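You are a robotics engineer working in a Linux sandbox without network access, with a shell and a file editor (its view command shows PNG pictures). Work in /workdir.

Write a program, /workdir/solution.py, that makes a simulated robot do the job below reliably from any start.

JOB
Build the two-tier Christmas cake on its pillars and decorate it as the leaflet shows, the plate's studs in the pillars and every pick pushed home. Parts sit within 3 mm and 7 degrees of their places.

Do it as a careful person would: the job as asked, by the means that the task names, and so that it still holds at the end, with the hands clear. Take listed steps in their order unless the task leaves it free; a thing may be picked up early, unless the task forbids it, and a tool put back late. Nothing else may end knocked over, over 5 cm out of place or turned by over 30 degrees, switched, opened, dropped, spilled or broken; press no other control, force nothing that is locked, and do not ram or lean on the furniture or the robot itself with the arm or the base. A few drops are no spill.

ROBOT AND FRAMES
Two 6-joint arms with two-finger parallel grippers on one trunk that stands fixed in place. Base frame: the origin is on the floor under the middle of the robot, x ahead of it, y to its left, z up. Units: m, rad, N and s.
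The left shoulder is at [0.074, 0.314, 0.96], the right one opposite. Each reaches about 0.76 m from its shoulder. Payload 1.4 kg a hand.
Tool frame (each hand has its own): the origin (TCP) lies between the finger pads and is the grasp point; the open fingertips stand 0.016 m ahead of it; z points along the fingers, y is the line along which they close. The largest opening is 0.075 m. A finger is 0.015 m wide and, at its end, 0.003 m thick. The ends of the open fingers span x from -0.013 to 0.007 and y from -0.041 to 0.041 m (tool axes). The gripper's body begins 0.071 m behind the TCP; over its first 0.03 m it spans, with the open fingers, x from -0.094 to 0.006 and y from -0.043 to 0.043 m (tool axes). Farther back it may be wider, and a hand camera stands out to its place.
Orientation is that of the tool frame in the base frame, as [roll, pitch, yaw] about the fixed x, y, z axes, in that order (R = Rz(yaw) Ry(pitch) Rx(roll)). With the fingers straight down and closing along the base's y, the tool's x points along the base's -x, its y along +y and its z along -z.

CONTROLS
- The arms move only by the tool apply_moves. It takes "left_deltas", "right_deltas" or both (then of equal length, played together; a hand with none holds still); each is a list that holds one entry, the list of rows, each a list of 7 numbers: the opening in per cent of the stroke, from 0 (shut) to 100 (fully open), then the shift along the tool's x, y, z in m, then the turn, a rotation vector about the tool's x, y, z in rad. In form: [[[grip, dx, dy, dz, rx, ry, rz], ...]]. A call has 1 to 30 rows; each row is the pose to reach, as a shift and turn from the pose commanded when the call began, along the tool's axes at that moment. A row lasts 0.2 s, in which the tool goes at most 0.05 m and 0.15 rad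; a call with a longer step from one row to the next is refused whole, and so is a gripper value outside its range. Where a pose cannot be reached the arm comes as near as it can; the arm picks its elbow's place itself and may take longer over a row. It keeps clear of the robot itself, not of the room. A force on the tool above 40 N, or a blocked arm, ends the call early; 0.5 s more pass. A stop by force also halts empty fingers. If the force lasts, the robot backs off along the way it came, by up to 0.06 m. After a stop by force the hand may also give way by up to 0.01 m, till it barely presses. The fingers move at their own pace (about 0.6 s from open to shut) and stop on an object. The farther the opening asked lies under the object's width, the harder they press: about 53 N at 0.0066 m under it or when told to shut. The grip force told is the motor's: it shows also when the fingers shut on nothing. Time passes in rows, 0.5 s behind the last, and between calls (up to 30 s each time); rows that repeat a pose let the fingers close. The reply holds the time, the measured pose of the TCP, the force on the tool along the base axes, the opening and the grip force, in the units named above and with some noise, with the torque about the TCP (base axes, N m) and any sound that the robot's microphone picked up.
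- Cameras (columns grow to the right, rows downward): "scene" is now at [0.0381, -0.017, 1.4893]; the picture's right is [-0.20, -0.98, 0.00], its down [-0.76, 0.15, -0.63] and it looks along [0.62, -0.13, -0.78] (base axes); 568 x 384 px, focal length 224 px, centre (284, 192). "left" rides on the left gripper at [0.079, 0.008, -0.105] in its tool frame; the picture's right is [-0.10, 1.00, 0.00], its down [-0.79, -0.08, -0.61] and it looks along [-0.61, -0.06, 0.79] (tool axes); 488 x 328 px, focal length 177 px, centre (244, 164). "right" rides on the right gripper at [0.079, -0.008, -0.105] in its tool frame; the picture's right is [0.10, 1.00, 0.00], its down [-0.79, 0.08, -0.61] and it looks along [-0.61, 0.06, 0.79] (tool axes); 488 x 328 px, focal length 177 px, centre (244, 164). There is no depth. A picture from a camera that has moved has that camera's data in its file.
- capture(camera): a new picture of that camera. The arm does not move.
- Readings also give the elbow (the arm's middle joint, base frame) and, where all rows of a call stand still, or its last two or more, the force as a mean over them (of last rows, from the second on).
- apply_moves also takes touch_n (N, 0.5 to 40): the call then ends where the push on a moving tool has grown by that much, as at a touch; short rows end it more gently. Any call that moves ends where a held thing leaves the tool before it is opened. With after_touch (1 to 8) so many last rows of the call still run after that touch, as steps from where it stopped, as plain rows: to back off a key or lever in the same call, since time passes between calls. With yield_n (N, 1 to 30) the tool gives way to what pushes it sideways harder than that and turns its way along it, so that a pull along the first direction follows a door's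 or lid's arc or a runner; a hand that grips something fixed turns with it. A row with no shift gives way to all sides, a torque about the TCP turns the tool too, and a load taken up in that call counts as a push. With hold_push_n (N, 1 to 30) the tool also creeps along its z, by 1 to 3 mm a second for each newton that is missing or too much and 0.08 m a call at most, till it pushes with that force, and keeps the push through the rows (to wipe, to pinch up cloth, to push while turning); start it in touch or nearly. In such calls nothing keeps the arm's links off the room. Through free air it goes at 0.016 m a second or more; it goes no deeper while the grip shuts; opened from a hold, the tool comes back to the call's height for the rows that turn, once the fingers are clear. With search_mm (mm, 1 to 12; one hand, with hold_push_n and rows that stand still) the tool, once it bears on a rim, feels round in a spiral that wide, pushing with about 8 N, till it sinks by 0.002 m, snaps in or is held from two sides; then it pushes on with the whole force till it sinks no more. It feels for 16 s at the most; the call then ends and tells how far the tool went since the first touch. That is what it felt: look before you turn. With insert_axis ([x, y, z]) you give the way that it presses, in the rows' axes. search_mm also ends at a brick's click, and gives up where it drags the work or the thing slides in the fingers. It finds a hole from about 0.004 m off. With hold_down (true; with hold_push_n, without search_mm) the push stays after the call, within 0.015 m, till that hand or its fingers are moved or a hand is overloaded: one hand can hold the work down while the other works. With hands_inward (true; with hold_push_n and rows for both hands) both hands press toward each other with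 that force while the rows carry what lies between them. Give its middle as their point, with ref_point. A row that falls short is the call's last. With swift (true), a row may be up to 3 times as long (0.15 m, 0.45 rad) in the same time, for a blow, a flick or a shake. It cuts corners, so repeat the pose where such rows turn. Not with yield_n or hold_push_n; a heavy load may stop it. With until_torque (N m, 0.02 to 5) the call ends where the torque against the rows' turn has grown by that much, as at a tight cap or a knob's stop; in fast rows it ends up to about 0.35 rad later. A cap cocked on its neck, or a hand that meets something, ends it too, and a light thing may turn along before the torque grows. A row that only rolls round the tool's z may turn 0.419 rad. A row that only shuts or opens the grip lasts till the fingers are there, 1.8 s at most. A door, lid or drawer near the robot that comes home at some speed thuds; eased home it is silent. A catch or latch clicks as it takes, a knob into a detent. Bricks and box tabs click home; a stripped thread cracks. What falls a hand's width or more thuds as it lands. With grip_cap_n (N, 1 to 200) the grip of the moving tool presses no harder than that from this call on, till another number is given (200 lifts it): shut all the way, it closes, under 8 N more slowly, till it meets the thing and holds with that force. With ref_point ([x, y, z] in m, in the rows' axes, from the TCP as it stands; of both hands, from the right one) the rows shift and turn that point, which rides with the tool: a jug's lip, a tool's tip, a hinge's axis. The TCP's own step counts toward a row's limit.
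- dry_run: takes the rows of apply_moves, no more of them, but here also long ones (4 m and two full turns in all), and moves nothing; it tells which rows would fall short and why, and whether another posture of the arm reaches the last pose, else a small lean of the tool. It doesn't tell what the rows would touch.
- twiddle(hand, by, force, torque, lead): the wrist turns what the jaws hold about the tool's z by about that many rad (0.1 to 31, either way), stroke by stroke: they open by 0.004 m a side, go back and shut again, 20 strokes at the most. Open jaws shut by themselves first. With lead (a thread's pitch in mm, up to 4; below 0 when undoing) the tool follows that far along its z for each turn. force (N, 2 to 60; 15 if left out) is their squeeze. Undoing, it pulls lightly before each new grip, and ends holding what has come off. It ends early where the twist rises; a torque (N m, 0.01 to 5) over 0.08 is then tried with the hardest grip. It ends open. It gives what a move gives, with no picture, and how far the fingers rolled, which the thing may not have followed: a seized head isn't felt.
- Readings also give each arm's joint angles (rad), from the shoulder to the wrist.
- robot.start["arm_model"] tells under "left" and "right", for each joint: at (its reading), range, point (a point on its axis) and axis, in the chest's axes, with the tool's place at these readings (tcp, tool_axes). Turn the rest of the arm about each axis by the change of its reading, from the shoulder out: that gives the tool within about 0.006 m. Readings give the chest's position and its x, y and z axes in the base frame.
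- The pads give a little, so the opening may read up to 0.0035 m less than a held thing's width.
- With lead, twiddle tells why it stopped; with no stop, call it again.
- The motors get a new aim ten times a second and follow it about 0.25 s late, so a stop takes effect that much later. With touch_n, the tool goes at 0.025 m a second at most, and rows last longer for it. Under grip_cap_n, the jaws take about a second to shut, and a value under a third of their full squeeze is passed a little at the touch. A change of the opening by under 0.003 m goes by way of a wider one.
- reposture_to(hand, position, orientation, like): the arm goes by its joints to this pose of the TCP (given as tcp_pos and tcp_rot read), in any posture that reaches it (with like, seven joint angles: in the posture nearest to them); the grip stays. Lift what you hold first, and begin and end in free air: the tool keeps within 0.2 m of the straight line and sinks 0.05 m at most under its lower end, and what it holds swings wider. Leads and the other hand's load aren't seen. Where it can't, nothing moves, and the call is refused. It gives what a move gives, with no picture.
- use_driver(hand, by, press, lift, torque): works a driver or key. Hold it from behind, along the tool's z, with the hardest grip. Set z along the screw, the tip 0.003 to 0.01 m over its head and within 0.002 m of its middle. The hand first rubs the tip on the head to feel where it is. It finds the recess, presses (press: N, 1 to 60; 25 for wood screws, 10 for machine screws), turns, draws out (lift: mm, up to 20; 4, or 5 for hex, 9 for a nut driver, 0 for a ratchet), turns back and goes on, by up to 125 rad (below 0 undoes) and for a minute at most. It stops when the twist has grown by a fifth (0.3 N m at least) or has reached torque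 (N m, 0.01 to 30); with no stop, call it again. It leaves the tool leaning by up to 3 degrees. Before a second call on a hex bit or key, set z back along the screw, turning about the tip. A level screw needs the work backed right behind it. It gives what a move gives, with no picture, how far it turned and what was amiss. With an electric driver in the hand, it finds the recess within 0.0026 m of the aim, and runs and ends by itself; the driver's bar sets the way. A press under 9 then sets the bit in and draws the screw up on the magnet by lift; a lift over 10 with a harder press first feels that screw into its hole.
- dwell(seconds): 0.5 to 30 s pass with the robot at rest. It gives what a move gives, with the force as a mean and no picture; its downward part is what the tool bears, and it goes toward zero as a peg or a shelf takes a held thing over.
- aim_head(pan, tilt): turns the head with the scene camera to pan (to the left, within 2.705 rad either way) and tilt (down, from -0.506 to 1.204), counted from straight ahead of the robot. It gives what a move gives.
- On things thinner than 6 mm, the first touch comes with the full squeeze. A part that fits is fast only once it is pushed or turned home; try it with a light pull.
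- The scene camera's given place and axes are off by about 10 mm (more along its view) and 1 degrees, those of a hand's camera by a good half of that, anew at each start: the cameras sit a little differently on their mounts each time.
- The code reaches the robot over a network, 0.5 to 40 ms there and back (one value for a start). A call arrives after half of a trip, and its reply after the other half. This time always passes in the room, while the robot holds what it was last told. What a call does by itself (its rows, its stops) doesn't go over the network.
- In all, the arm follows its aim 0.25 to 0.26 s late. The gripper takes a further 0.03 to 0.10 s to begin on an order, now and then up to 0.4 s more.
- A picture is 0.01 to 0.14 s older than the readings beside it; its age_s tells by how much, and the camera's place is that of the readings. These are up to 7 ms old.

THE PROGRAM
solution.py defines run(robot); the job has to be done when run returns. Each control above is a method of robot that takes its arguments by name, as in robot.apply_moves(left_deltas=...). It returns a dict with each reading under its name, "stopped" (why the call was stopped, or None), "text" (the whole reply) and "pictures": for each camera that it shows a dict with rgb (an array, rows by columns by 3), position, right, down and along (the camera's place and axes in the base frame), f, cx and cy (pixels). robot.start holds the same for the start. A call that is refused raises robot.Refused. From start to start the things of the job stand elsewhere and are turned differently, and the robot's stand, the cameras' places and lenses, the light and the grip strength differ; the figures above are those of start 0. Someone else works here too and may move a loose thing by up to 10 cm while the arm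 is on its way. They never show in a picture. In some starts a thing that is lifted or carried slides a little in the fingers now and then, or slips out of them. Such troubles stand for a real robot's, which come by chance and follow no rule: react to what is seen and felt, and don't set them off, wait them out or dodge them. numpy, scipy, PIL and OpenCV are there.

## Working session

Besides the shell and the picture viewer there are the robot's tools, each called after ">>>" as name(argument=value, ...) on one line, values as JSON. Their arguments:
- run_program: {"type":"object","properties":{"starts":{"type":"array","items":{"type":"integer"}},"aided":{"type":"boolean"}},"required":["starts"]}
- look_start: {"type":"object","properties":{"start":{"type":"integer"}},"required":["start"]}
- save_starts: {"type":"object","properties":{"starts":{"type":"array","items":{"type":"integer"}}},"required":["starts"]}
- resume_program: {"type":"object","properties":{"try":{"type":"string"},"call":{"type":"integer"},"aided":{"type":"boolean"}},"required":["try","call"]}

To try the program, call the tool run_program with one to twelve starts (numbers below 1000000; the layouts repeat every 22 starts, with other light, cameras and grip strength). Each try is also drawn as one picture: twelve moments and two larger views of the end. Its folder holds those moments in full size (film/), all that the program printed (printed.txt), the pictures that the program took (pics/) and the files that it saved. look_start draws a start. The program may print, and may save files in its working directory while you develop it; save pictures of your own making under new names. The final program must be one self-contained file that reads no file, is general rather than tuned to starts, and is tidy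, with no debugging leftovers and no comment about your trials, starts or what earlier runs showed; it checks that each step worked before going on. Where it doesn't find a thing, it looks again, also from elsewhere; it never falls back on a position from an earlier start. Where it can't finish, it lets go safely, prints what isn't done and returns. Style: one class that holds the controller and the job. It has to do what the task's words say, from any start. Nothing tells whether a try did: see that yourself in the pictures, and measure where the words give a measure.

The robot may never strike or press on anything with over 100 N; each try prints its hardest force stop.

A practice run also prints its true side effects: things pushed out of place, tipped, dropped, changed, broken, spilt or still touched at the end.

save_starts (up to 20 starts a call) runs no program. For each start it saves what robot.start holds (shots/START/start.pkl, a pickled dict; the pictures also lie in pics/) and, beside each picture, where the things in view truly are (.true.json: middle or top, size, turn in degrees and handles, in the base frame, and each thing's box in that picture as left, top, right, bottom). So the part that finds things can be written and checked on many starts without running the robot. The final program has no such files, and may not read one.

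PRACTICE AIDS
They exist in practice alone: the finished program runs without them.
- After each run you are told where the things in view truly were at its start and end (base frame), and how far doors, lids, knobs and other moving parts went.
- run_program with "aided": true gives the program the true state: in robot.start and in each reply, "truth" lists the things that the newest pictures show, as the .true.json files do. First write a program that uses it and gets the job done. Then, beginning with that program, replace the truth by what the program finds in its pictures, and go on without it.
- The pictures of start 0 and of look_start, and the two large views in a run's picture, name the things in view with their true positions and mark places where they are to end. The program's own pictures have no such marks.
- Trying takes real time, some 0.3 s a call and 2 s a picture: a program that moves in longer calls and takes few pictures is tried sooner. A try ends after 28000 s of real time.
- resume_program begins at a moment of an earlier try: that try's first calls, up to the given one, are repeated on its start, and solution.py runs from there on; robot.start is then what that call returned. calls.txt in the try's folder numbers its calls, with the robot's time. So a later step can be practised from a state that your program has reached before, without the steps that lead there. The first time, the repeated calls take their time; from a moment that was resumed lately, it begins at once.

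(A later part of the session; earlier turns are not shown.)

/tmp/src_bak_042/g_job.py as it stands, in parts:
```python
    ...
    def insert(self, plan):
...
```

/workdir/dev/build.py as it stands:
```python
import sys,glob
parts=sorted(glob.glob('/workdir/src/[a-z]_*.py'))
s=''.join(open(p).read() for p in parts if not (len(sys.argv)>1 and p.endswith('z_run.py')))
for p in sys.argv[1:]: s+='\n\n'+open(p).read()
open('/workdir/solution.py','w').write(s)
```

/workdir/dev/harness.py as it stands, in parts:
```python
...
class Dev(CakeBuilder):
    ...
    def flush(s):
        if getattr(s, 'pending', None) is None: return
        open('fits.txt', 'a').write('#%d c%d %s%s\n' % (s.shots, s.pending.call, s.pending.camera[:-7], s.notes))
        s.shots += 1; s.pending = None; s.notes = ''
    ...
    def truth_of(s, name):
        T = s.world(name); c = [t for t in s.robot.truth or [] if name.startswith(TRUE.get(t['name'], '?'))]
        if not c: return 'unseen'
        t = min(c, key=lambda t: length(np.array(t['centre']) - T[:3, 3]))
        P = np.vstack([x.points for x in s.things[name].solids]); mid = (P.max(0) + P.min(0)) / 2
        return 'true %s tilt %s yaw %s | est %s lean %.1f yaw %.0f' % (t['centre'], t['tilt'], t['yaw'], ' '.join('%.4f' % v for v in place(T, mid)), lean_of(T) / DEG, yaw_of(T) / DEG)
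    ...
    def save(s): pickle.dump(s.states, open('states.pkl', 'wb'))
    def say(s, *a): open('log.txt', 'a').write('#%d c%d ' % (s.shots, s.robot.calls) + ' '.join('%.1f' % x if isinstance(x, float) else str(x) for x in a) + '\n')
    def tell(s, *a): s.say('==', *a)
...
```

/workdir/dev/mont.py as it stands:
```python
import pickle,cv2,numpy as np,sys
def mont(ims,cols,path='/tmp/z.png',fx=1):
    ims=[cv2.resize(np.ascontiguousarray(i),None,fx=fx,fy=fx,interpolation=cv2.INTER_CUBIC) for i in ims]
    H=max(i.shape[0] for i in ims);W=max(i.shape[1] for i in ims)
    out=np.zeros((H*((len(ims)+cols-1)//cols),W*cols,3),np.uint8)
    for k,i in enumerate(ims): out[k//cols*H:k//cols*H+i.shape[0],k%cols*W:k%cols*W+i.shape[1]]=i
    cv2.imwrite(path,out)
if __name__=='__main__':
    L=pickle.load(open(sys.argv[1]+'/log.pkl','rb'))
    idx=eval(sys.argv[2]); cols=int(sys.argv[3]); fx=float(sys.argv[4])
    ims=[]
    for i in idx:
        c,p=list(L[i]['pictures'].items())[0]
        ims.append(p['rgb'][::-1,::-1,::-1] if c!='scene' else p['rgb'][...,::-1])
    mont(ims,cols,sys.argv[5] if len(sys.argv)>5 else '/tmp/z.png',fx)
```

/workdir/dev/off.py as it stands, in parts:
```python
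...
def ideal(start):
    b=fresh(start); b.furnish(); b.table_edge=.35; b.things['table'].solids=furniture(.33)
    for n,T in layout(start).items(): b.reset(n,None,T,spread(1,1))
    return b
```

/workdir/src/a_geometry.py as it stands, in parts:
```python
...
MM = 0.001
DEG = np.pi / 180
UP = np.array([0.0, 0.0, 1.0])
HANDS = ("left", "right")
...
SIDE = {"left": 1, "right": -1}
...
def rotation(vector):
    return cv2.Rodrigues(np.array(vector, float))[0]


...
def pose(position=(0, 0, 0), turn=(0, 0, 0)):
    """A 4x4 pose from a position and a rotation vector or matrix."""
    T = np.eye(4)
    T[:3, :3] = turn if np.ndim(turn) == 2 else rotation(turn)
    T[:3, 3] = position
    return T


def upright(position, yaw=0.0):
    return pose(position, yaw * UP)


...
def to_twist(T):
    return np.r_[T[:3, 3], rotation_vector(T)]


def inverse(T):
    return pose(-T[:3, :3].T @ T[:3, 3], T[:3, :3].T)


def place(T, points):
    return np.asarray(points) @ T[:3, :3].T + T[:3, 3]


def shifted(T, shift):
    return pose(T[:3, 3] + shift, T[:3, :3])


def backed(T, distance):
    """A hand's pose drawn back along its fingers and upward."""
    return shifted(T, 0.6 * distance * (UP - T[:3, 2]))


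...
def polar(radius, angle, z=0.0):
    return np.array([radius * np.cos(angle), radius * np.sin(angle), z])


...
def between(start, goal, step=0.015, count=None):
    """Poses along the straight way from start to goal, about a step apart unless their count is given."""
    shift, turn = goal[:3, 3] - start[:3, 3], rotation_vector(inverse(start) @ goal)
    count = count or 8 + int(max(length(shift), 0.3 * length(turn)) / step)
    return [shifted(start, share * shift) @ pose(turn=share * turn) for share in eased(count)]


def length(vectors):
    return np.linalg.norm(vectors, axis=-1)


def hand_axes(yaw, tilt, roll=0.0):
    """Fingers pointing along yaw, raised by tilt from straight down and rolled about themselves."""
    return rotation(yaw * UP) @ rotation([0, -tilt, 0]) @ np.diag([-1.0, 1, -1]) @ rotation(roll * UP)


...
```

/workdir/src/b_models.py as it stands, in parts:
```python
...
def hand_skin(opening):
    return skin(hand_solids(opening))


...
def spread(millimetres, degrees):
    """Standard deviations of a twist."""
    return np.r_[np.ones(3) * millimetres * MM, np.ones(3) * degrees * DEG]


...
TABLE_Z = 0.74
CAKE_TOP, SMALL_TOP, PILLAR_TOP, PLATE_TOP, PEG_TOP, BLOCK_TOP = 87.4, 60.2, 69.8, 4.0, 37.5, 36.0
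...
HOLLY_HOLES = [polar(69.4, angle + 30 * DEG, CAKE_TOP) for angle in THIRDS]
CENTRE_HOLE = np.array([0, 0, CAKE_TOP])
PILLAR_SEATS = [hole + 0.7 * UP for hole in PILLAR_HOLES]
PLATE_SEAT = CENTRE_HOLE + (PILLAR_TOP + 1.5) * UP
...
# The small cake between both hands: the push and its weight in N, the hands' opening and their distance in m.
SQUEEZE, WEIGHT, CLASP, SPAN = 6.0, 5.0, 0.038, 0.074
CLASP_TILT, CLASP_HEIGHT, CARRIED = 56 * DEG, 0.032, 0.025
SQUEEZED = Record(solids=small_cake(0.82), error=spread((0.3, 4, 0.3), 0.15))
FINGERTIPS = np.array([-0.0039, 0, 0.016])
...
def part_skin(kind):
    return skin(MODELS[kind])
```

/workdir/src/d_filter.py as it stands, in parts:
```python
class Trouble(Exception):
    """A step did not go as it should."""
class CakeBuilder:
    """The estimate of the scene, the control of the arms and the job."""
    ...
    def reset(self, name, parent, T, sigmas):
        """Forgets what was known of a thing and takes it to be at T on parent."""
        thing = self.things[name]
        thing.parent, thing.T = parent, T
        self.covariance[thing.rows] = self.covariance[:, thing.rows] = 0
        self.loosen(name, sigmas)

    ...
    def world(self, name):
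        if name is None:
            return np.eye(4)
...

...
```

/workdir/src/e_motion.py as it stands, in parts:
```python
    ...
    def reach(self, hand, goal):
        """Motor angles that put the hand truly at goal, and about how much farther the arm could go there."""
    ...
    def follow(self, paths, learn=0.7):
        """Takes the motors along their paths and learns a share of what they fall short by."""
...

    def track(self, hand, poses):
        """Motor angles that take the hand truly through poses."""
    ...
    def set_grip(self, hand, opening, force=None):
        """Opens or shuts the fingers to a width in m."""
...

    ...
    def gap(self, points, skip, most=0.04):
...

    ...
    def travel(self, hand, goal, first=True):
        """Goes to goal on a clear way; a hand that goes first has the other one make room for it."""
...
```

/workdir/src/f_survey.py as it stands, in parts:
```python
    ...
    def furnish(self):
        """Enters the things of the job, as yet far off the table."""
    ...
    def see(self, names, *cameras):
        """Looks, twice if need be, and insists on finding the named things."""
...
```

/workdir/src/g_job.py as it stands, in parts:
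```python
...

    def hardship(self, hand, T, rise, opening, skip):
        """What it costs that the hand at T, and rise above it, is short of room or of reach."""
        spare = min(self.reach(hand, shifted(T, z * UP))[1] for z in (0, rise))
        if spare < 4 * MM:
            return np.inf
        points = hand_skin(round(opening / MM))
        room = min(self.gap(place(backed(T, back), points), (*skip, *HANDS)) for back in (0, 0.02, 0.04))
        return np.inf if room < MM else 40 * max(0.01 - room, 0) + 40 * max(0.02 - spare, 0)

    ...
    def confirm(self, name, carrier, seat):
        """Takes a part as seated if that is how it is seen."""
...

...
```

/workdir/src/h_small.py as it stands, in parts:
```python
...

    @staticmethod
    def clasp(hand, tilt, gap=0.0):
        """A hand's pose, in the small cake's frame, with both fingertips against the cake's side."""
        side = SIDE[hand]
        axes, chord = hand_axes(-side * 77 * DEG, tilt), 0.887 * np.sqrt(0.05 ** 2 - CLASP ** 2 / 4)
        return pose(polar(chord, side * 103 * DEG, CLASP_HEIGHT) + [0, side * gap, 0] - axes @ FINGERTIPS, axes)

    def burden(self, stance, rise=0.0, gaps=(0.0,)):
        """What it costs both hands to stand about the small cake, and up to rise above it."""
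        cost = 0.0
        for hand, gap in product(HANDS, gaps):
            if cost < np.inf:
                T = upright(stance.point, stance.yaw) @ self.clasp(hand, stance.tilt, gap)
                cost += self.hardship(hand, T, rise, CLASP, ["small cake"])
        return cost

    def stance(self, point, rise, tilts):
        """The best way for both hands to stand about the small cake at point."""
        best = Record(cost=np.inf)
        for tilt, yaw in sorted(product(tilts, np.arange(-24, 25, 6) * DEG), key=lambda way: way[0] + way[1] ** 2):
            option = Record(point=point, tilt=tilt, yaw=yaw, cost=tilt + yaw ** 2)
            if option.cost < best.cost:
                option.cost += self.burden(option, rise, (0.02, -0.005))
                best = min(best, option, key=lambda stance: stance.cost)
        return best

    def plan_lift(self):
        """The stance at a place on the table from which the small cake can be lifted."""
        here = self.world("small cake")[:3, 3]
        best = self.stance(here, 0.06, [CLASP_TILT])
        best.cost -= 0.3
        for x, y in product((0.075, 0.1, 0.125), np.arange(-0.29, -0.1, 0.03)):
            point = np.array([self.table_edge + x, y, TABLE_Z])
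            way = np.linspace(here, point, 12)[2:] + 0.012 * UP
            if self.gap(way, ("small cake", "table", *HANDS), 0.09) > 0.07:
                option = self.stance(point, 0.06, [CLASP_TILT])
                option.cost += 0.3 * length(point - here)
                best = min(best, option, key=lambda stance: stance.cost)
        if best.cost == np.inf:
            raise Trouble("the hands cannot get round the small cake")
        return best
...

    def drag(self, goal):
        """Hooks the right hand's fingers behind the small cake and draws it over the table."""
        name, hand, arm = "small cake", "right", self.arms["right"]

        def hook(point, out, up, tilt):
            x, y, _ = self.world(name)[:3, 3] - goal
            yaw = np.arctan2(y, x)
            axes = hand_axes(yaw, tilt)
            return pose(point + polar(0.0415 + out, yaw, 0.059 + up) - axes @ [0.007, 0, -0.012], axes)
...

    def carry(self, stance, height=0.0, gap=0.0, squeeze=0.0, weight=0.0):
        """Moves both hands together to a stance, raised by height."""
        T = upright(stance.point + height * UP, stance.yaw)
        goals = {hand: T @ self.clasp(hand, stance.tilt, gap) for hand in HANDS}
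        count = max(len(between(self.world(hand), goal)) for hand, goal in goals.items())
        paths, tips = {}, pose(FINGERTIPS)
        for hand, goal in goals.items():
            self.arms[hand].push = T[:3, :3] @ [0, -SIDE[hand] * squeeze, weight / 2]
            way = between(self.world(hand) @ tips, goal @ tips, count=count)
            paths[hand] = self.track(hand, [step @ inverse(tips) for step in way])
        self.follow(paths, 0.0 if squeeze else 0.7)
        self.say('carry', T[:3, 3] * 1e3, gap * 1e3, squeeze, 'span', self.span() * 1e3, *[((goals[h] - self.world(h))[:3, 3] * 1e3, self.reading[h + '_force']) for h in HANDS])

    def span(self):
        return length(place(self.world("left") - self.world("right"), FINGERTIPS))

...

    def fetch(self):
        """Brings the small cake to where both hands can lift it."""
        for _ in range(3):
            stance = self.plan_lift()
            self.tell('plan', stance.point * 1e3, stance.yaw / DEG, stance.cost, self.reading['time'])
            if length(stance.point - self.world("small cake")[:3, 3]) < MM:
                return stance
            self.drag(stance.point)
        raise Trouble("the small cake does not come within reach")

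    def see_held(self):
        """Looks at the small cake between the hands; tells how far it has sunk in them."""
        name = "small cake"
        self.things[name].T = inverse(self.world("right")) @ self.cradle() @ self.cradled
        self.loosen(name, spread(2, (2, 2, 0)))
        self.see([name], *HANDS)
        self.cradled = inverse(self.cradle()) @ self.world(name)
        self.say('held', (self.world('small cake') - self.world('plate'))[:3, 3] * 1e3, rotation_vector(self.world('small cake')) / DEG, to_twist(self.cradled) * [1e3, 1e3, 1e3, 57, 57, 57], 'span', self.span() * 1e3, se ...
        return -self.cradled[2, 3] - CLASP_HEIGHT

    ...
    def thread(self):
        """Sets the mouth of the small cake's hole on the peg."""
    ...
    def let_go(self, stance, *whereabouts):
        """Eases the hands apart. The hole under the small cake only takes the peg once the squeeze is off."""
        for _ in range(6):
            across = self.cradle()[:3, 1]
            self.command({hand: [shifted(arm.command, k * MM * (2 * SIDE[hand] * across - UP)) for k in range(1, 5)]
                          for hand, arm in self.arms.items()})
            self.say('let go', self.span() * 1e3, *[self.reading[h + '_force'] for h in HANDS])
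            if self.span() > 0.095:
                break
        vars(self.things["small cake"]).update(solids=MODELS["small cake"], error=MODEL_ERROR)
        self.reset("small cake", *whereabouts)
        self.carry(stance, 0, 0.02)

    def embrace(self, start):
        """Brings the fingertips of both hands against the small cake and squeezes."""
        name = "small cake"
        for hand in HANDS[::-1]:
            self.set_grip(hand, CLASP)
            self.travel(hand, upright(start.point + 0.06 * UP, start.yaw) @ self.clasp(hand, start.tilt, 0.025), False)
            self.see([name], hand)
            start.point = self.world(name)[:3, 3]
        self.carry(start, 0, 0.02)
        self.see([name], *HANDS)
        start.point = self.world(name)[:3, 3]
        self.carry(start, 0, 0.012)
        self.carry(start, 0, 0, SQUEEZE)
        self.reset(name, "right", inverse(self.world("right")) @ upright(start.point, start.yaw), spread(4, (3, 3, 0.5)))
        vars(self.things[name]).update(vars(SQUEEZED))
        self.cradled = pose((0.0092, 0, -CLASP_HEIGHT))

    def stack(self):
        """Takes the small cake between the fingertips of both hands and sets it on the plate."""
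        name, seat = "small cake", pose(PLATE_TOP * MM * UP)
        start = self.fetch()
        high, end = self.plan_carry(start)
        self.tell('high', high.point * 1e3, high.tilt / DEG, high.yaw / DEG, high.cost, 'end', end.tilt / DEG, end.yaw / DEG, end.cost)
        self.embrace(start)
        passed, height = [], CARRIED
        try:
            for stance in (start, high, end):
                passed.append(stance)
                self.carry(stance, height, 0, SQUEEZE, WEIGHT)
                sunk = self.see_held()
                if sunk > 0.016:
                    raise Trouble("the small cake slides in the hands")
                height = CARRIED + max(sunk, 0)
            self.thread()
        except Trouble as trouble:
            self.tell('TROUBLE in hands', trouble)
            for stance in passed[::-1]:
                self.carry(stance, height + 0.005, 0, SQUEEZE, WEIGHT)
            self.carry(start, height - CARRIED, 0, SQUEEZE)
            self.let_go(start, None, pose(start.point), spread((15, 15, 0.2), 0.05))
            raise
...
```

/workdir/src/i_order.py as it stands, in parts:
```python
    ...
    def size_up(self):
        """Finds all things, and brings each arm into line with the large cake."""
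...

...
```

>>> run_program(starts=[17,21,12], aided=true)

```text
start 17: the program ran to its end; ended at 345 s after 172 calls; force stops 0; side effects: tc lower broken; picture: runs/048_start17/film.png
truly, at the start (base frame, m): large fruit cake middle [0.596, -0.071, 0.783], turned -83.0 degrees; cake pillar middle [0.622, 0.253, 0.817], turned -92.0 degrees; holly pick middle [0.474, 0.254, 0.773], turned -92.0 degrees; cake pillar middle [0.619, 0.193, 0.817], turned -92.0 degrees; holly pick middle [0.471, 0.196, 0.773], turned -52.0 degrees; cake pillar middle [0.617, 0.133, 0.817], turned -92.0 degrees; holly pick middle [0.467, 0.137, 0.773], turned -12.0 degrees; sugar fir tree middle [0.538, 0.226, 0.792], turned -92.0 degrees; separator plate middle [0.542, -0.444, 0.763], turned -88.0 degrees; small fruit cake middle [0.647, -0.292, 0.77], turned -81.0 degrees; snowflake topper middle [0.536, 0.156, 0.789], turned -92.0 degrees
truly, at the end (base frame, m): large fruit cake middle [0.627, -0.094, 0.776], turned -73.0 degrees; cake pillar middle [0.622, 0.253, 0.817], turned -92.0 degrees; cake pillar middle [0.619, 0.193, 0.817], turned -92.0 degrees; cake pillar middle [0.617, 0.133, 0.817], turned -92.0 degrees; holly pick middle [0.467, 0.137, 0.773], turned -12.0 degrees; separator plate middle [0.542, -0.444, 0.763], turned -88.0 degrees; small fruit cake middle [0.502, -0.231, 0.77], turned -73.0 degrees; pillar block middle [0.549, 0.196, 0.758], turned -92.0 degrees; two-tier fruitcake leaflet middle [0.898, 0.07, 0.873], turned -98.0 degrees

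start 21: the program ran to its end; ended at 298 s after 141 calls; force stops 0; side effects: none; picture: runs/048_start21/film.png
truly, at the start (base frame, m): large fruit cake middle [0.601, -0.055, 0.783], turned -80.0 degrees; cake pillar middle [0.609, 0.261, 0.817], turned -112.0 degrees; holly pick middle [0.471, 0.312, 0.773], turned -112.0 degrees; cake pillar middle [0.586, 0.205, 0.817], turned -112.0 degrees; holly pick middle [0.449, 0.258, 0.773], turned -72.0 degrees; cake pillar middle [0.564, 0.15, 0.817], turned -112.0 degrees; holly pick middle [0.425, 0.204, 0.773], turned -32.0 degrees; sugar fir tree middle [0.522, 0.264, 0.792], turned -112.0 degrees; separator plate middle [0.531, -0.418, 0.763], turned -88.0 degrees; small fruit cake middle [0.687, -0.287, 0.77], turned -73.0 degrees; snowflake topper middle [0.495, 0.199, 0.789], turned -112.0 degrees; pillar block middle [0.522, 0.232, 0.758], turned -112.0 degrees
truly, at the end (base frame, m): large fruit cake middle [0.602, -0.057, 0.783], turned -79.0 degrees; cake pillar middle [0.609, 0.261, 0.817], turned -112.0 degrees; cake pillar middle [0.586, 0.205, 0.817], turned -112.0 degrees; cake pillar middle [0.564, 0.15, 0.817], turned -112.0 degrees; holly pick middle [0.425, 0.204, 0.773], turned -32.0 degrees; sugar fir tree middle [0.522, 0.264, 0.792], turned -112.0 degrees; separator plate middle [0.531, -0.418, 0.763], turned -88.0 degrees; small fruit cake middle [0.544, -0.233, 0.77], turned -101.0 degrees; snowflake topper middle [0.495, 0.199, 0.789], turned -112.0 degrees; pillar block middle [0.522, 0.232, 0.758], turned -112.0 degrees; two-tier fruitcake leaflet middle [0.929, -0.158, 0.873], turned -87.0 degrees

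start 12: the program ran to its end; ended at 276 s after 136 calls; force stops 0; side effects: none; picture: runs/048_start12/film.png
truly, at the start (base frame, m): large fruit cake middle [0.618, -0.038, 0.783], turned -98.0 degrees; cake pillar middle [0.646, 0.291, 0.817], turned -106.0 degrees; holly pick middle [0.503, 0.328, 0.773], turned -106.0 degrees; cake pillar middle [0.629, 0.234, 0.817], turned -106.0 degrees; holly pick middle [0.487, 0.272, 0.773], turned -66.0 degrees; cake pillar middle [0.612, 0.176, 0.817], turned -106.0 degrees; holly pick middle [0.468, 0.216, 0.773], turned -26.0 degrees; sugar fir tree middle [0.559, 0.285, 0.792], turned -106.0 degrees; separator plate middle [0.519, -0.444, 0.763], turned -92.0 degrees; small fruit cake middle [0.603, -0.243, 0.77], turned -87.0 degrees; snowflake topper middle [0.539, 0.218, 0.789], turned -106.0 degrees
truly, at the end (base frame, m): large fruit cake middle [0.619, -0.043, 0.783], turned -97.0 degrees; cake pillar middle [0.646, 0.291, 0.817], turned -106.0 degrees; cake pillar middle [0.629, 0.234, 0.817], turned -106.0 degrees; cake pillar middle [0.612, 0.176, 0.817], turned -106.0 degrees; separator plate middle [0.519, -0.444, 0.763], turned -92.0 degrees; small fruit cake middle [0.505, -0.233, 0.77], turned -93.0 degrees; snowflake topper middle [0.539, 0.218, 0.789], turned -106.0 degrees; two-tier fruitcake leaflet middle [0.904, -0.027, 0.873], turned -99.0 degrees; pillar block middle [0.562, 0.253, 0.758], turned -106.0 degrees
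```

```bash
cd /workdir && for f in runs/048*/log.txt; do echo $f; grep -E 'RES|GAVE|SOUND' $f | sed 's/^#[0-9]* c[0-9]* == //'; done
```

```text
runs/048_start12/log.txt
RES a 76 36 38 6 73/-9/0 73/-12/5 73/-13/7 z73/-14/10 z73/-14/12 x74/-18/6 x72/-16/13 y72/-20/7 y73/-19/16 z72/-20/14 z73/-21/13 x73/-23/11 x73/-22/15 y59/-67/0 DOWN
RES b 68 36 38 6 73/-8/0 73/-13/1 73/-15/2 z72/-17/1 z72/-16/5 x73/-18/4 x72/-19/7 y72/-24/6 y53/-76/0 DOWN
RES c 76 36 38 4.5 76/-7/0 75/-19/2 62/-67/0 DOWN
RES d 76 36 50 5 71/-7/0 70/-18/10 DOWN
RES a 76 36 38 6 73/-9/0 72/-13/3 60/-69/0 DOWN
RES b 68 36 38 5 75/-7/0 75/-19/3 58/-66/0 DOWN
RES c 76 36 38 4.5 77/-6/0 76/-23/2 DOWN
RES d 76 36 50 5 74/-5/0 71/-17/7 DOWN
runs/048_start17/log.txt
RES a 76 36 38 6 73/-10/0 71/-13/3 74/-13/8 z72/-14/7 z73/-14/7 x73/-16/11 x72/-16/10 y71/-20/10 y72/-21/6 z72/-23/9 z72/-22/11 x73/-23/12 x72/-23/16 y71/-24/17 y73/-24/18 z72/-25/17 z72/-25/17 x73/-26/16 x58/-73/0 DOWN
RES b 68 36 38 6 75/-9/0 72/-13/2 73/-15/2 z73/-15/3 z73/-14/6 x73/-18/9 x73/-19/6 y71/-24/9 y56/-76/0 DOWN
RES c 76 36 38 4.5 74/-8/0 74/-14/2 65/-66/0 DOWN
RES d 76 36 50 5 71/-4/0 69/-16/12 DOWN
RES a 76 36 38 6 72/-10/0 70/-13/5 71/-14/8 z72/-15/8 z72/-13/9 x72/-15/10 x71/-14/11 y70/-15/12 y71/-16/14 z71/-17/11 z71/-17/11 x72/-19/10 x71/-17/11 y70/-18/13 y72/-18/16 z72/-19/15 z72/-18/16 x72/-20/16 x71/-18/18 y70/-20/19 y71/-18/20 held
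RES b 68 36 38 5 74/-9/0 73/-15/3 73/-16/2 z72/-17/4 z73/-17/5 x62/-56/9 x58/-76/0 DOWN
RES c 76 36 38 4.5 73/-9/0 73/-15/4 64/-67/0 DOWN
RES d 76 36 50 5 68/-11/0 68/-16/9 DOWN
runs/048_start21/log.txt
RES a 76 36 38 6 75/-9/0 73/-12/3 74/-12/2 z74/-14/4 z75/-13/4 x74/-15/7 x73/-15/8 y73/-20/10 y59/-71/0 DOWN
RES b 68 36 38 6 74/-9/0 73/-12/2 75/-12/2 z74/-13/3 z74/-13/5 x75/-15/5 x73/-15/7 y73/-19/3 y75/-19/7 z74/-22/6 z75/-21/12 x75/-23/12 x74/-23/16 y73/-24/13 y75/-23/16 z75/-24/15 z74/-23/16 x76/-25/15 x74/-24/16 y57/-70/0 DOWN
RES c 76 36 38 4.5 76/-7/0 75/-12/1 76/-19/4 z75/-21/6 z74/-23/14 x65/-63/0 DOWN
RES d 76 36 50 5 71/-7/0 69/-15/8 58/-66/0 DOWN
RES a 76 36 38 6 75/-7/0 74/-12/3 74/-16/3 z74/-18/5 z73/-18/5 x74/-21/13 x72/-22/15 y72/-24/15 y72/-23/17 z72/-25/16 z72/-24/18 x59/-66/0 DOWN
RES b 68 36 38 5 77/-7/0 74/-15/7 74/-21/4 z73/-24/10 z58/-70/0 DOWN
GAVE UP the left hand cannot reach that far 297.5
```

```bash
cd /workdir && cat > /tmp/f1.py <<'E'
import sys; sys.path.insert(0,'/workdir/dev')
exec(open('/workdir/dev/off.py').read())
CLASP_HEIGHT=0.033
b=ideal(5)
b.reset('plate','cake',pose(PLATE_SEAT*MM),spread(1,1))
b.things['small cake'].solids=[]
def info(point,yaw,tilt):
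    o=''
    for h in HANDS:
        T=upright(point,yaw*DEG)@b.clasp(h,tilt*DEG,-0.003); m,sp=b.reach(h,T)
        room=b.gap(place(T,hand_skin(38)),('small cake',*HANDS))
        o+=' %s sp%4.0f room%3.0f'%(h[0],sp*1e3,room*1e3)+(' j4 %4.0f j5 %4.0f j6 %4.0f'%(m[3]/DEG,m[4]/DEG-90,m[5]/DEG) if m is not None else ' '*24)
    return o
print(b.world('cake')[:3,3])
for p,z,t in (((.42,-.26),.74,59),((.42,-.26),.79,75),((.42,-.26),.96,75),((.42,-.15),.96,75),((.42,-.05),.96,75),((.56,-.05),.93,75),((.63,.015),.93,75),((.63,.015),.93,85)):
    for yaw in (0,-12,-24): print(p,z,t,yaw,info(np.array([*p,z]),yaw,t))
E
python3 /tmp/f1.py
```

```text
[0.6 -0.1 0.7]
(0.42, -0.26) 0.74 59 0  l sp  89 room  6 j4  -18 j5  -22 j6  -14 r sp  18 room  6 j4   42 j5  -58 j6 -106
(0.42, -0.26) 0.74 59 -12  l sp  66 room  6 j4   -7 j5  -35 j6  -24 r sp  48 room  6 j4   14 j5  -59 j6  -84
(0.42, -0.26) 0.74 59 -24  l sp  32 room -7 j4   12 j5  -45 j6  -37 r sp  53 room 14 j4  -15 j5  -55 j6  -60
(0.42, -0.26) 0.79 75 0  l sp  75 room 13 j4  -43 j5  -27 j6   -8 r sp-1000 room 13                        
(0.42, -0.26) 0.79 75 -12  l sp  78 room 13 j4  -34 j5  -42 j6  -14 r sp  20 room 13 j4   32 j5  -75 j6  -98
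(0.42, -0.26) 0.79 75 -24  l sp  54 room -3 j4  -18 j5  -56 j6  -23 r sp  25 room 13 j4  -25 j5  -72 j6  -54
(0.42, -0.26) 0.96 75 0  l sp 102 room 40 j4  -15 j5  -27 j6   -8 r sp-1000 room 40                        
(0.42, -0.26) 0.96 75 -12  l sp  76 room 40 j4   -7 j5  -42 j6  -14 r sp  20 room 40 j4   69 j5  -75 j6  -98
(0.42, -0.26) 0.96 75 -24  l sp  39 room 32 j4    9 j5  -56 j6  -23 r sp  25 room 40 j4   23 j5  -72 j6  -54
(0.42, -0.15) 0.96 75 0  l sp  87 room 40 j4  -20 j5  -36 j6  -11 r sp  21 room 40 j4   41 j5  -74 j6  -72
(0.42, -0.15) 0.96 75 -12  l sp  61 room 40 j4  -11 j5  -51 j6  -20 r sp  35 room 40 j4    4 j5  -66 j6  -38
(0.42, -0.15) 0.96 75 -24  l sp  39 room 40 j4    9 j5  -64 j6  -33 r sp  49 room 40 j4  -13 j5  -53 j6  -20
(0.42, -0.05) 0.96 75 0  l sp  66 room 40 j4  -18 j5  -48 j6  -18 r sp  41 room 40 j4   -4 j5  -63 j6  -31
(0.42, -0.05) 0.96 75 -12  l sp  42 room 40 j4   -3 j5  -62 j6  -30 r sp  62 room 40 j4  -18 j5  -49 j6  -18
(0.42, -0.05) 0.96 75 -24  l sp  25 room 40 j4   30 j5  -72 j6  -56 r sp  50 room 40 j4  -24 j5  -31 j6   -9
(0.56, -0.05) 0.93 75 0  l sp  54 room 40 j4   -8 j5  -55 j6  -23 r sp  37 room 39 j4    4 j5  -65 j6  -36
(0.56, -0.05) 0.93 75 -12  l sp  34 room 36 j4   18 j5  -67 j6  -39 r sp  58 room 40 j4  -17 j5  -53 j6  -21
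(0.56, -0.05) 0.93 75 -24  l sp-1000 room 35                         r sp  84 room 40 j4  -28 j5  -38 j6  -12
(0.63, 0.015) 0.93 75 0  l sp  41 room  3 j4   12 j5  -63 j6  -32 r sp  44 room 26 j4    9 j5  -60 j6  -28
(0.63, 0.015) 0.93 75 -12  l sp-1000 room 10                         r sp  68 room 23 j4  -10 j5  -47 j6  -17
(0.63, 0.015) 0.93 75 -24  l sp-1000 room 40                         r sp  94 room 18 j4  -20 j5  -33 j6  -10
(0.63, 0.015) 0.93 85 0  l sp  32 room -7 j4  -23 j5  -68 j6  -12 r sp  37 room 20 j4  -24 j5  -65 j6  -11
(0.63, 0.015) 0.93 85 -12  l sp  10 room 10 j4   12 j5  -80 j6  -31 r sp  63 room 17 j4  -35 j5  -50 j6   -6
(0.63, 0.015) 0.93 85 -24  l sp-1000 room 40                         r sp  77 room 11 j4  -42 j5  -35 j6   -3
```

```bash
cd /workdir && cp -r src /tmp/src_bak_048 && python3 - <<'E'
p='src/h_small.py'; s=open(p).read()
a=s.index('    @staticmethod\n    def clasp'); b=s.index('    def drag(')
s=s[:a]+'''    @staticmethod
    def clasp(hand, stance, gap=0.0):
        """A hand's pose with both fingertips against the small cake's side.

        A stance is the small cake's place, the yaw of the pair of hands and their tilt.
        """
        side = SIDE[hand]
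        axes, chord = hand_axes(-side * 77 * DEG, stance[4]), 0.887 * np.sqrt(0.05 ** 2 - CLASP ** 2 / 4)
        tips = polar(chord, side * 103 * DEG, CLASP_HEIGHT) + [0, side * gap, 0]
        return upright(stance[:3], stance[3]) @ pose(tips - axes @ FINGERTIPS, axes)

    def burden(self, stances, most=np.inf, gap=-0.003):
        """What it costs both hands to hold the small cake at these stances; counting ends at most."""
        cost = 0.0
        for stance in stances:
            room = self.gap(part_skin("small cake") + stance[:3], ("small cake", "table", *HANDS))
            cost += 40 * max(0.016 - room, 0) if room > 0.008 else np.inf
            for hand in HANDS:
                if cost < most:
                    cost += self.hardship(hand, self.clasp(hand, stance, gap), 0, CLASP, ["small cake"], 0.02)
            if cost >= most:
                return np.inf
        return cost

    def plan_lift(self):
        """The stance at a place on the table from which the small cake can be lifted."""
        here = self.world("small cake")[:3, 3]
        places = [(here, -0.5)]
        for x, y in product((0.065, 0.085, 0.105), np.arange(-0.32, -0.1, 0.03)):
            point = np.array([self.table_edge + x, y, TABLE_Z])
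            way = np.linspace(here, point, 12)[2:] + 0.012 * UP
            if self.gap(way, ("small cake", "table", *HANDS), 0.09) > 0.07:
                places.append((point, 0.3 * length(point - here)))
        best = Record(cost=np.inf)
        for (point, cost), yaw in product(places, np.arange(-21, 10, 3) * DEG):
            stance = np.r_[point, yaw, CLASP_TILT]
            cost += self.burden([stance + LIFT, stance + 2 * LIFT * [0, 0, 1, 0, 0.5], stance], best.cost - cost)
            cost += self.burden([stance, stance + 0.06 * RISE], best.cost - cost, 0.025)
            best = min(best, Record(stance=stance, cost=cost), key=lambda option: option.cost)
        if best.cost == np.inf:
            raise Trouble("the hands cannot get round the small cake")
        self.say('lift cost', best.cost * 100)
        return best.stance

    def plan_carry(self, start):
        """Stances for the small cake's way from start: just off the table, high beside the plate, and over the peg."""
        peg, low = place(self.world("plate"), (PEG_TOP * MM + CARRIED) * UP), start + LIFT
        ends = [np.r_[peg, yaw * DEG, tilt * DEG] for yaw, tilt in product(range(-12, 19, 3), (78, 75, 72, 69))]
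        end = min(ends, key=lambda end: self.burden([end, end - 0.03 * RISE]) + 3 * abs(end[4] - low[4]) + end[3] ** 2)
        best = Record(cost=np.inf)
        for inward, across, higher, swing in product((0, 0.03, 0.06), np.arange(0, 0.25, 0.04), (0, 0.04), (0, -0.12, 0.12)):
            high = np.r_[low[:2] + (-inward, across), end[2] + higher, low[3] + swing, low[4]]
            way = np.vstack([np.linspace(high, end, 9), np.linspace(high, low, 8, False)[1:]])
            cost = 3 * (length((high - low)[:3]) + length((end - high)[:3])) + 3 * swing ** 2
            cost += self.burden(way, best.cost - cost)
            best = min(best, Record(high=high, cost=cost), key=lambda option: option.cost)
        if best.cost == np.inf:
            raise Trouble("the hands cannot take the small cake to its place")
        self.say('carry cost', best.cost * 100)
        return low, best.high, end

'''+s[b:]
open(p,'w').write(s)
p='src/g_job.py'; s=open(p).read()
s=s.replace('''    def hardship(self, hand, T, rise, opening, skip):
        """What it costs that the hand at T, and rise above it, is short of room or of reach."""
        spare = min(self.reach(hand, shifted(T, z * UP))[1] for z in (0, rise))''','''    def hardship(self, hand, T, rise, opening, skip, wanted=0.01):
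        """What it costs that the hand at T, and rise above it, is short of room or of reach."""
        spare = min(self.reach(hand, shifted(T, z * UP))[1] for z in {0, rise})''')
s=s.replace('''        room = min(self.gap(place(backed(T, back), points), (*skip, *HANDS)) for back in (0, 0.02, 0.04))
        return np.inf if room < MM else 40 * max(0.01 - room, 0) + 40 * max(0.02 - spare, 0)''','''        room = min(self.gap(place(backed(T, back), points), (*skip, *HANDS)) for back in ((0, 0.02, 0.04) if rise else (0,)))
        return np.inf if room < MM else 40 * max(wanted - room, 0) + 40 * max(0.02 - spare, 0)''')
open(p,'w').write(s)
p='src/b_models.py'; s=open(p).read()
s=s.replace('''CLASP_TILT, CLASP_HEIGHT, CARRIED = 56 * DEG, 0.032, 0.025
''','''CLASP_TILT, CLASP_HEIGHT, CARRIED = 59 * DEG, 0.033, 0.02
RISE = np.array([0, 0, 1, 0, 0])
# Off the table the hands go flatter, so that only the fingertips touch the cake and not the fingers' smooth backs.
LIFT = np.array([0, 0, 0.05, 0, 16 * DEG])
''').replace('SQUEEZE, WEIGHT, CLASP, SPAN = 6.0,','SQUEEZE, WEIGHT, CLASP, SPAN = 6.5,')
open(p,'w').write(s)
E
cat > /tmp/f2.py <<'E'
import sys; sys.path.insert(0,'/workdir/dev')
exec(open('/workdir/dev/off.py').read())
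CakeBuilder.say=lambda s,*a: print(' ',*['%.0f'%x if isinstance(x,float) else x for x in a],end='')
K=np.array([1e3,1e3,1e3,57.3,57.3])
for st in eval(sys.argv[1]):
    b=ideal(st); t0=time.time(); print(st,(b.world('cake')[:2,3]*1e3).round(),end='')
    b.reset('plate','cake',pose(PLATE_SEAT*MM),spread(1,1))
    for n,h in zip(('tree','holly 1','holly 2','holly 3','pillar 1','pillar 2','pillar 3'),(CENTRE_HOLE,*HOLLY_HOLES,*PILLAR_SEATS)): b.reset(n,'cake',pose(h*MM),spread(1,1))
    try:
        s=b.plan_lift(); print(' ',(s*K).round().astype(int),end=''); low,high,end=b.plan_carry(s); print(' ',(high*K).round().astype(int),(end*K).round().astype(int)[3:],end='')
    except Trouble as e: print(e,end='')
    print(' %.0fs'%(time.time()-t0))
E
(python3 /tmp/f2.py 'range(0,11)' > /tmp/o1.txt &  python3 /tmp/f2.py 'range(11,22)' > /tmp/o2.txt; wait); cat /tmp/o1.txt /tmp/o2.txt
```

```text
0 [570.0 27.0]  lift cost 211  [ 415 -290  740  -21   59]  carry cost 138  [ 415 -130  956  -21   75] [-12  78] 17s
1 [556.0 -41.0]  lift cost 282  [ 435 -200  740    0   59]  carry cost 101  [ 435 -120  956    0   75] [-12  78] 13s
2 [598.0 -34.0]  lift cost 212  [ 415 -260  740  -21   59]  carry cost 125  [ 415 -140  956  -21   75] [-12  78] 14s
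3 [551.0 -42.0]  lift cost 283  [ 435 -200  740    0   59]  carry cost 100  [435 -80 956   0  75] [-12  78] 10s
4 [539.0 -44.0]  lift cost 283  [ 415 -230  740   -6   59]  carry cost 105  [ 415 -110  956   -6   75] [-12  78] 9s
5 [564.0 -54.0]  lift cost 282  [ 415 -260  740  -12   59]  carry cost 114  [ 415 -140  956  -12   75] [-12  78] 13s
6 [617.0 -50.0]  lift cost 210  [ 415 -260  740  -21   59]the hands cannot take the small cake to its place 39s
7 [538.0 -15.0]  lift cost 283  [ 415 -230  740   -6   59]  carry cost 110  [ 415 -110  956   -6   75] [-12  78] 10s
8 [568.0 -75.0]  lift cost 282  [ 415 -260  740  -12   59]  carry cost 113  [ 415 -140  956  -12   75] [-12  78] 9s
9 [575.0 -53.0]  lift cost 269  [ 415 -230  740  -18   59]  carry cost 111  [ 415 -150  956  -18   75] [-12  78] 11s
10 [577.0 8.0]  lift cost 215  [ 415 -290  740  -21   59]  carry cost 133  [ 415 -130  956  -21   75] [-12  78] 18s
11 [543.0 -44.0]  lift cost 283  [ 415 -230  740   -6   59]  carry cost 106  [ 415 -110  956   -6   75] [-12  78] 8s
12 [618.0 -38.0]  lift cost 209  [ 415 -230  740  -21   59]the hands cannot take the small cake to its place 41s
13 [627.0 15.0]  lift cost 210  [ 415 -230  740  -21   59]the hands cannot take the small cake to its place 46s
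14 [541.0 -16.0]  lift cost 277  [ 415 -230  740   -6   59]  carry cost 110  [ 415 -110  956   -6   75] [-12  78] 13s
15 [550.0 -26.0]  lift cost 283  [ 435 -200  740    0   59]  carry cost 101  [435 -80 956   0  75] [-12  78] 11s
16 [541.0 -41.0]  lift cost 284  [ 415 -230  740   -6   59]  carry cost 106  [ 415 -110  956   -6   75] [-12  78] 9s
17 [596.0 -71.0]  lift cost 210  [ 415 -260  740  -21   59]  carry cost 124  [ 415 -180  956  -21   75] [-12  78] 12s
18 [594.0 -33.0]  lift cost 210  [ 415 -260  740  -21   59]  carry cost 124  [ 415 -140  956  -21   75] [-12  78] 14s
19 [555.0 -25.0]  lift cost 283  [ 435 -200  740    0   59]  carry cost 103  [435 -80 956   0  75] [-12  78] 10s
20 [617.0 -16.0]  lift cost 206  [ 415 -230  740  -21   59]the hands cannot take the small cake to its place 32s
21 [601.0 -55.0]  lift cost 211  [ 415 -260  740  -21   59]  carry cost 139  [ 415 -180  956  -21   75] [-12  78] 15scls:810: RuntimeWarning: invalid value encountered in scalar subtract
cls:810: RuntimeWarning: invalid value encountered in scalar subtract
```

```bash
cd /workdir && python3 - <<'E'
p='src/h_small.py'; s=open(p).read()
a=s.index('    def burden'); b=s.index('    def drag(')
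s=s[:a]+'''    def burden(self, stances, cost=0.0, most=np.inf, gap=-0.003):
        """Adds to cost what it takes both hands to hold the small cake at these stances, until it passes most."""
        for stance, hand in product(stances, HANDS):
            if cost < most:
                cost += self.hardship(hand, self.clasp(hand, stance, gap), 0, CLASP, ["small cake", "table"], 0.02)
        return cost

    def plan_lift(self):
        """The stance at a place on the table from which the small cake can be lifted."""
        here = self.world("small cake")[:3, 3]
        places = [(here, -0.5)]
        for x, y in product((0.07, 0.09, 0.11), np.arange(-0.32, -0.1, 0.03)):
            point = np.array([self.table_edge + x, y, TABLE_Z])
            way = np.linspace(here, point, 12)[2:] + 0.012 * UP
            if self.gap(way, ("small cake", "table", *HANDS), 0.09) > 0.07:
                places.append((point, 0.3 * length(point - here)))
        best = Record(cost=np.inf)
        for (point, cost), yaw in product(places, np.arange(-21, 10, 3) * DEG):
            stance = np.r_[point, yaw, CLASP_TILT]
            cost = self.burden([stance + LIFT, stance + LIFT + 0.06 * RISE, stance], cost + 2 * yaw ** 2, best.cost)
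            cost = self.burden([stance, stance + 0.06 * RISE], cost, best.cost, 0.025)
            best = min(best, Record(stance=stance, cost=cost), key=lambda option: option.cost)
        if best.cost == np.inf:
            raise Trouble("the hands cannot get round the small cake")
        self.say('lift cost', best.cost * 100)
        return best.stance

    def plan_carry(self, start):
        """Stances for the small cake's way from start: just off the table, high beside the plate, and over the peg."""
        peg, low = place(self.world("plate"), (PEG_TOP * MM + CARRIED) * UP), start + LIFT
        ends = [np.r_[peg, yaw * DEG, tilt * DEG] for yaw, tilt in product(range(-12, 19, 3), (78, 75, 72, 69))]
        end = min(ends, key=lambda end: self.burden([end, end - 0.04 * RISE], 3 * abs(end[4] - low[4]) + end[3] ** 2))
        best = Record(cost=np.inf)
        for inward, across, higher, swing in product((0, 0.03, 0.06), np.arange(0, 0.25, 0.04), (0, 0.04), (0, -0.12, 0.12)):
            high = np.r_[low[:2] + (-inward, across), end[2] + higher, low[3] + swing, low[4]]
            way = np.vstack([np.linspace(high, end, 9), np.linspace(high, low, 8, False)[1:]])
            cost = 3 * (length((high - low)[:3]) + length((end - high)[:3])) + 3 * swing ** 2
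            room = self.gap(np.vstack([part_skin("small cake") + stance[:3] for stance in way]), ("small cake", "table", *HANDS))
            cost = self.burden(way, cost if room > 0.015 else np.inf, best.cost)
            best = min(best, Record(high=high, cost=cost), key=lambda option: option.cost)
        if best.cost == np.inf:
            raise Trouble("the hands cannot take the small cake to its place")
        self.say('carry cost', best.cost * 100, self.burden([end, end - 0.04 * RISE]) * 100)
        return low, best.high, end

'''+s[b:]
open(p,'w').write(s)
E
(python3 /tmp/f2.py 'range(0,11)' > /tmp/o1.txt &  python3 /tmp/f2.py 'range(11,22)' > /tmp/o2.txt; wait); cat /tmp/o1.txt /tmp/o2.txt
```

```text
0 [570.0 27.0]  lift cost 4  [ 440 -200  740    0   59]  carry cost 114 0  [440 -80 956   0  75] [ 0 75] 18s
1 [556.0 -41.0]  lift cost 7  [ 420 -200  740    0   59]  carry cost 105 0  [ 420 -120  956    0   75] [ 0 75] 19s
2 [598.0 -34.0]  lift cost 8  [ 460 -230  740   -3   59]  carry cost 111 0  [ 460 -110  956   -3   75] [ 0 75] 19s
3 [551.0 -42.0]  lift cost 8  [ 420 -200  740    0   59]  carry cost 103 0  [ 420 -120  956    0   75] [ 0 75] 18s
4 [539.0 -44.0]  lift cost 151  [ 420 -230  740   -3   59]  carry cost 104 0  [ 420 -110  956   -3   75] [ 0 75] 19s
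5 [564.0 -54.0]  lift cost 7  [ 420 -200  740    0   59]  carry cost 105 0  [ 420 -120  956    0   75] [ 0 75] 18s
6 [617.0 -50.0]  lift cost 7  [ 460 -230  740   -3   59]  carry cost 114 0  [ 460 -150  956   -3   75] [ 0 75] 17s
7 [538.0 -15.0]  lift cost 20  [ 420 -200  740    0   59]  carry cost 104 0  [420 -80 956   0  75] [ 0 75] 18s
8 [568.0 -75.0]  lift cost 9  [ 420 -230  740   -6   59]  carry cost 107 0  [ 420 -150  956   -6   75] [ 0 75] 18s
9 [575.0 -53.0]  lift cost 10  [ 420 -230  740   -6   59]  carry cost 112 0  [ 420 -150  956   -6   75] [ 0 75] 18s
10 [577.0 8.0]  lift cost 6  [ 440 -200  740    0   59]  carry cost 112 0  [440 -80 956   0  75] [ 0 75] 18s
11 [543.0 -44.0]  lift cost 31  [ 420 -200  740    0   59]  carry cost 101 0  [ 420 -120  956    0   75] [ 0 75] 19s
12 [618.0 -38.0]  lift cost 5  [ 460 -170  740    0   59]  carry cost 105 0  [460 -90 956   0  75] [ 0 75] 18s
13 [627.0 15.0]  lift cost 6  [ 460 -170  740    0   59]  carry cost 115 0  [460 -90 956   0  75] [ 0 75] 17s
14 [541.0 -16.0]  lift cost 4  [ 420 -200  740    0   59]  carry cost 104 0  [420 -80 956   0  75] [ 0 75] 18s
15 [550.0 -26.0]  lift cost 9  [ 420 -200  740    0   59]  carry cost 105 0  [420 -80 956   0  75] [ 0 75] 18s
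16 [541.0 -41.0]  lift cost 135  [ 420 -230  740   -3   59]  carry cost 105 0  [ 420 -110  956   -3   75] [ 0 75] 21s
17 [596.0 -71.0]  lift cost 6  [ 460 -230  740   -3   59]  carry cost 105 0  [ 460 -150  956   -3   75] [ 0 75] 17s
18 [594.0 -33.0]  lift cost 6  [ 460 -230  740   -3   59]  carry cost 110 0  [ 460 -110  956   -3   75] [ 0 75] 18s
19 [555.0 -25.0]  lift cost 8  [ 420 -200  740    0   59]  carry cost 107 0  [420 -80 956   0  75] [ 0 75] 19s
20 [617.0 -16.0]  lift cost 3  [ 460 -230  740   -3   59]  carry cost 118 0  [ 460 -110  956   -3   75] [ 0 75] 18s
21 [601.0 -55.0]  lift cost 8  [ 460 -230  740   -3   59]  carry cost 109 0  [ 460 -110  956   -3   75] [ 0 75] 18s
```

```bash
cd /workdir && python3 - <<'E'
p='src/h_small.py'; s=open(p).read()
a=s.index('    def carry('); b=s.index('    def span(')
s=s[:a]+'''    def carry(self, stance, gap=0.0, squeeze=0.0, weight=0.0):
        """Moves both hands together to a stance."""
        goals = {hand: self.clasp(hand, stance, gap) for hand in HANDS}
        count = max(len(between(self.world(hand), goal)) for hand, goal in goals.items())
        paths, tips = {}, pose(FINGERTIPS)
        for hand, goal in goals.items():
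            self.arms[hand].push = rotation(stance[3] * UP) @ [0, -SIDE[hand] * squeeze, weight / 2]
            way = between(self.world(hand) @ tips, goal @ tips, count=count)
            paths[hand] = self.track(hand, [step @ inverse(tips) for step in way])
        self.follow(paths, 0.0 if squeeze else 0.7)
        self.say('carry', stance[:3] * 1e3, gap * 1e3, squeeze, 'span', self.span() * 1e3, *[((goals[h] - self.world(h))[:3, 3] * 1e3, self.reading[h + '_force']) for h in HANDS])

'''+s[b:]
a=s.index('    def fetch('); b=s.index('    def see_held(')
s=s[:a]+'''    def fetch(self):
        """Brings the small cake to where both hands can lift it."""
        for _ in range(3):
            stance = self.plan_lift()
            self.tell('plan', stance * [1e3, 1e3, 1e3, 57.3, 57.3], self.reading['time'])
            if length(stance[:3] - self.world("small cake")[:3, 3]) < MM:
                return stance
            self.drag(stance[:3])
        raise Trouble("the small cake does not come within reach")

'''+s[b:]
s=s.replace('''        self.carry(stance, 0, 0.02)

    def embrace''','''        self.carry(stance, 0.02)

    def embrace''')
a=s.index('    def embrace(')
s=s[:a]+'''    def embrace(self, start):
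        """Brings the fingertips of both hands against the small cake and squeezes."""
        name = "small cake"
        for hand in HANDS[::-1]:
            self.set_grip(hand, CLASP)
            self.travel(hand, self.clasp(hand, start + 0.06 * RISE, 0.025), False)
            self.see([name], hand)
            start[:3] = self.world(name)[:3, 3]
        self.carry(start, 0.02)
        self.see([name], *HANDS)
        start[:3] = self.world(name)[:3, 3]
        self.carry(start, 0.012)
        self.carry(start, 0, SQUEEZE)
        self.reset(name, "right", inverse(self.world("right")) @ upright(start[:3], start[3]), spread(4, (3, 3, 0.5)))
        vars(self.things[name]).update(vars(SQUEEZED))
        self.cradled = pose((0.0092, 0, -CLASP_HEIGHT))

    def stack(self):
        """Takes the small cake between the fingertips of both hands and sets it on the plate."""
        name, seat = "small cake", pose(PLATE_TOP * MM * UP)
        start = self.fetch()
        stances = self.plan_carry(start)
        self.tell('high', *[stance * [1e3, 1e3, 1e3, 57.3, 57.3] for stance in stances])
        self.embrace(start)
        passed, sunk = [], 0.0
        try:
            for stance, most in zip(stances, (0.009, 0.015, 0.03)):
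                passed.append(stance)
                self.carry(stance + sunk * RISE, 0, SQUEEZE, WEIGHT)
                sunk = max(self.see_held(), 0)
                if sunk > most:
                    raise Trouble("the small cake slides in the hands")
            self.thread()
        except Trouble as trouble:
            self.tell('TROUBLE in hands', trouble)
            for stance in passed[::-1]:
                self.carry(stance + (sunk + 0.005) * RISE, 0, SQUEEZE, WEIGHT)
            self.carry(start + sunk * RISE, 0, SQUEEZE)
            self.let_go(start, None, pose(start[:3]), spread((15, 15, 0.2), 0.05))
            raise
        self.let_go(stance - (CARRIED + 0.01) * RISE, "plate", seat, spread(3, 3))
        self.see([name], *HANDS)
        self.tell('released', to_twist(inverse(seat) @ self.things[name].T) * [1e3, 1e3, 1e3, 57, 57, 57], self.truth_of(name))
        self.confirm(name, "plate", seat)
'''
open(p,'w').write(s)
E
cat > /tmp/e6.py <<'E'
PARAMS={(539,-44):6.5,(575,-53):6.5,(543,-44):6.5,(618,-38):7.2,(541,-16):6.5,(550,-26):7.2,(596,-71):6.5,(594,-33):7.2,(601,-55):6.5,(556,-41):7.2,(564,-54):6.5,(627,15):7.2}
def run(robot):
    global SQUEEZE
    b = Dev(robot)
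    c=[t for t in robot.start['truth'] if t['name']=='large fruit cake'][0]['centre']
    SQUEEZE=PARAMS[min(PARAMS,key=lambda k:np.hypot(k[0]-c[0]*1e3,k[1]-c[1]*1e3))]; b.tell('PARAMS',SQUEEZE)
    try:
        b.furnish(); b.size_up()
        start=b.fetch(); T=b.things['plate'].T
        b.things['plate'].T=b.world('cake')@pose(PLATE_SEAT*MM); low,high,end=b.plan_carry(start); b.things['plate'].T=T
        b.tell('high', *[stance * [1e3, 1e3, 1e3, 57.3, 57.3] for stance in (low,high,end)])
        b.embrace(start)
        for st in (low,high,end,high,low):
            b.carry(st,0,SQUEEZE,WEIGHT)
            if b.span()<.062: raise Trouble('fell')
            sunk=b.see_held()
        b.carry(start+sunk*RISE,0,SQUEEZE)
        b.let_go(start, None, pose(start[:3]), spread((15, 15, 0.2), 0.05))
    except Trouble as e:
        b.tell('GAVE UP', e, b.reading['time'])
    finally:
        b.flush(); b.save()
E
python3 dev/build.py dev/harness.py /tmp/e6.py; python3 dev/names.py
```

```text
undefined set()
self.? set()
unused {'run', 'build', 'resumed', 'felt', '__getattr__'}
```

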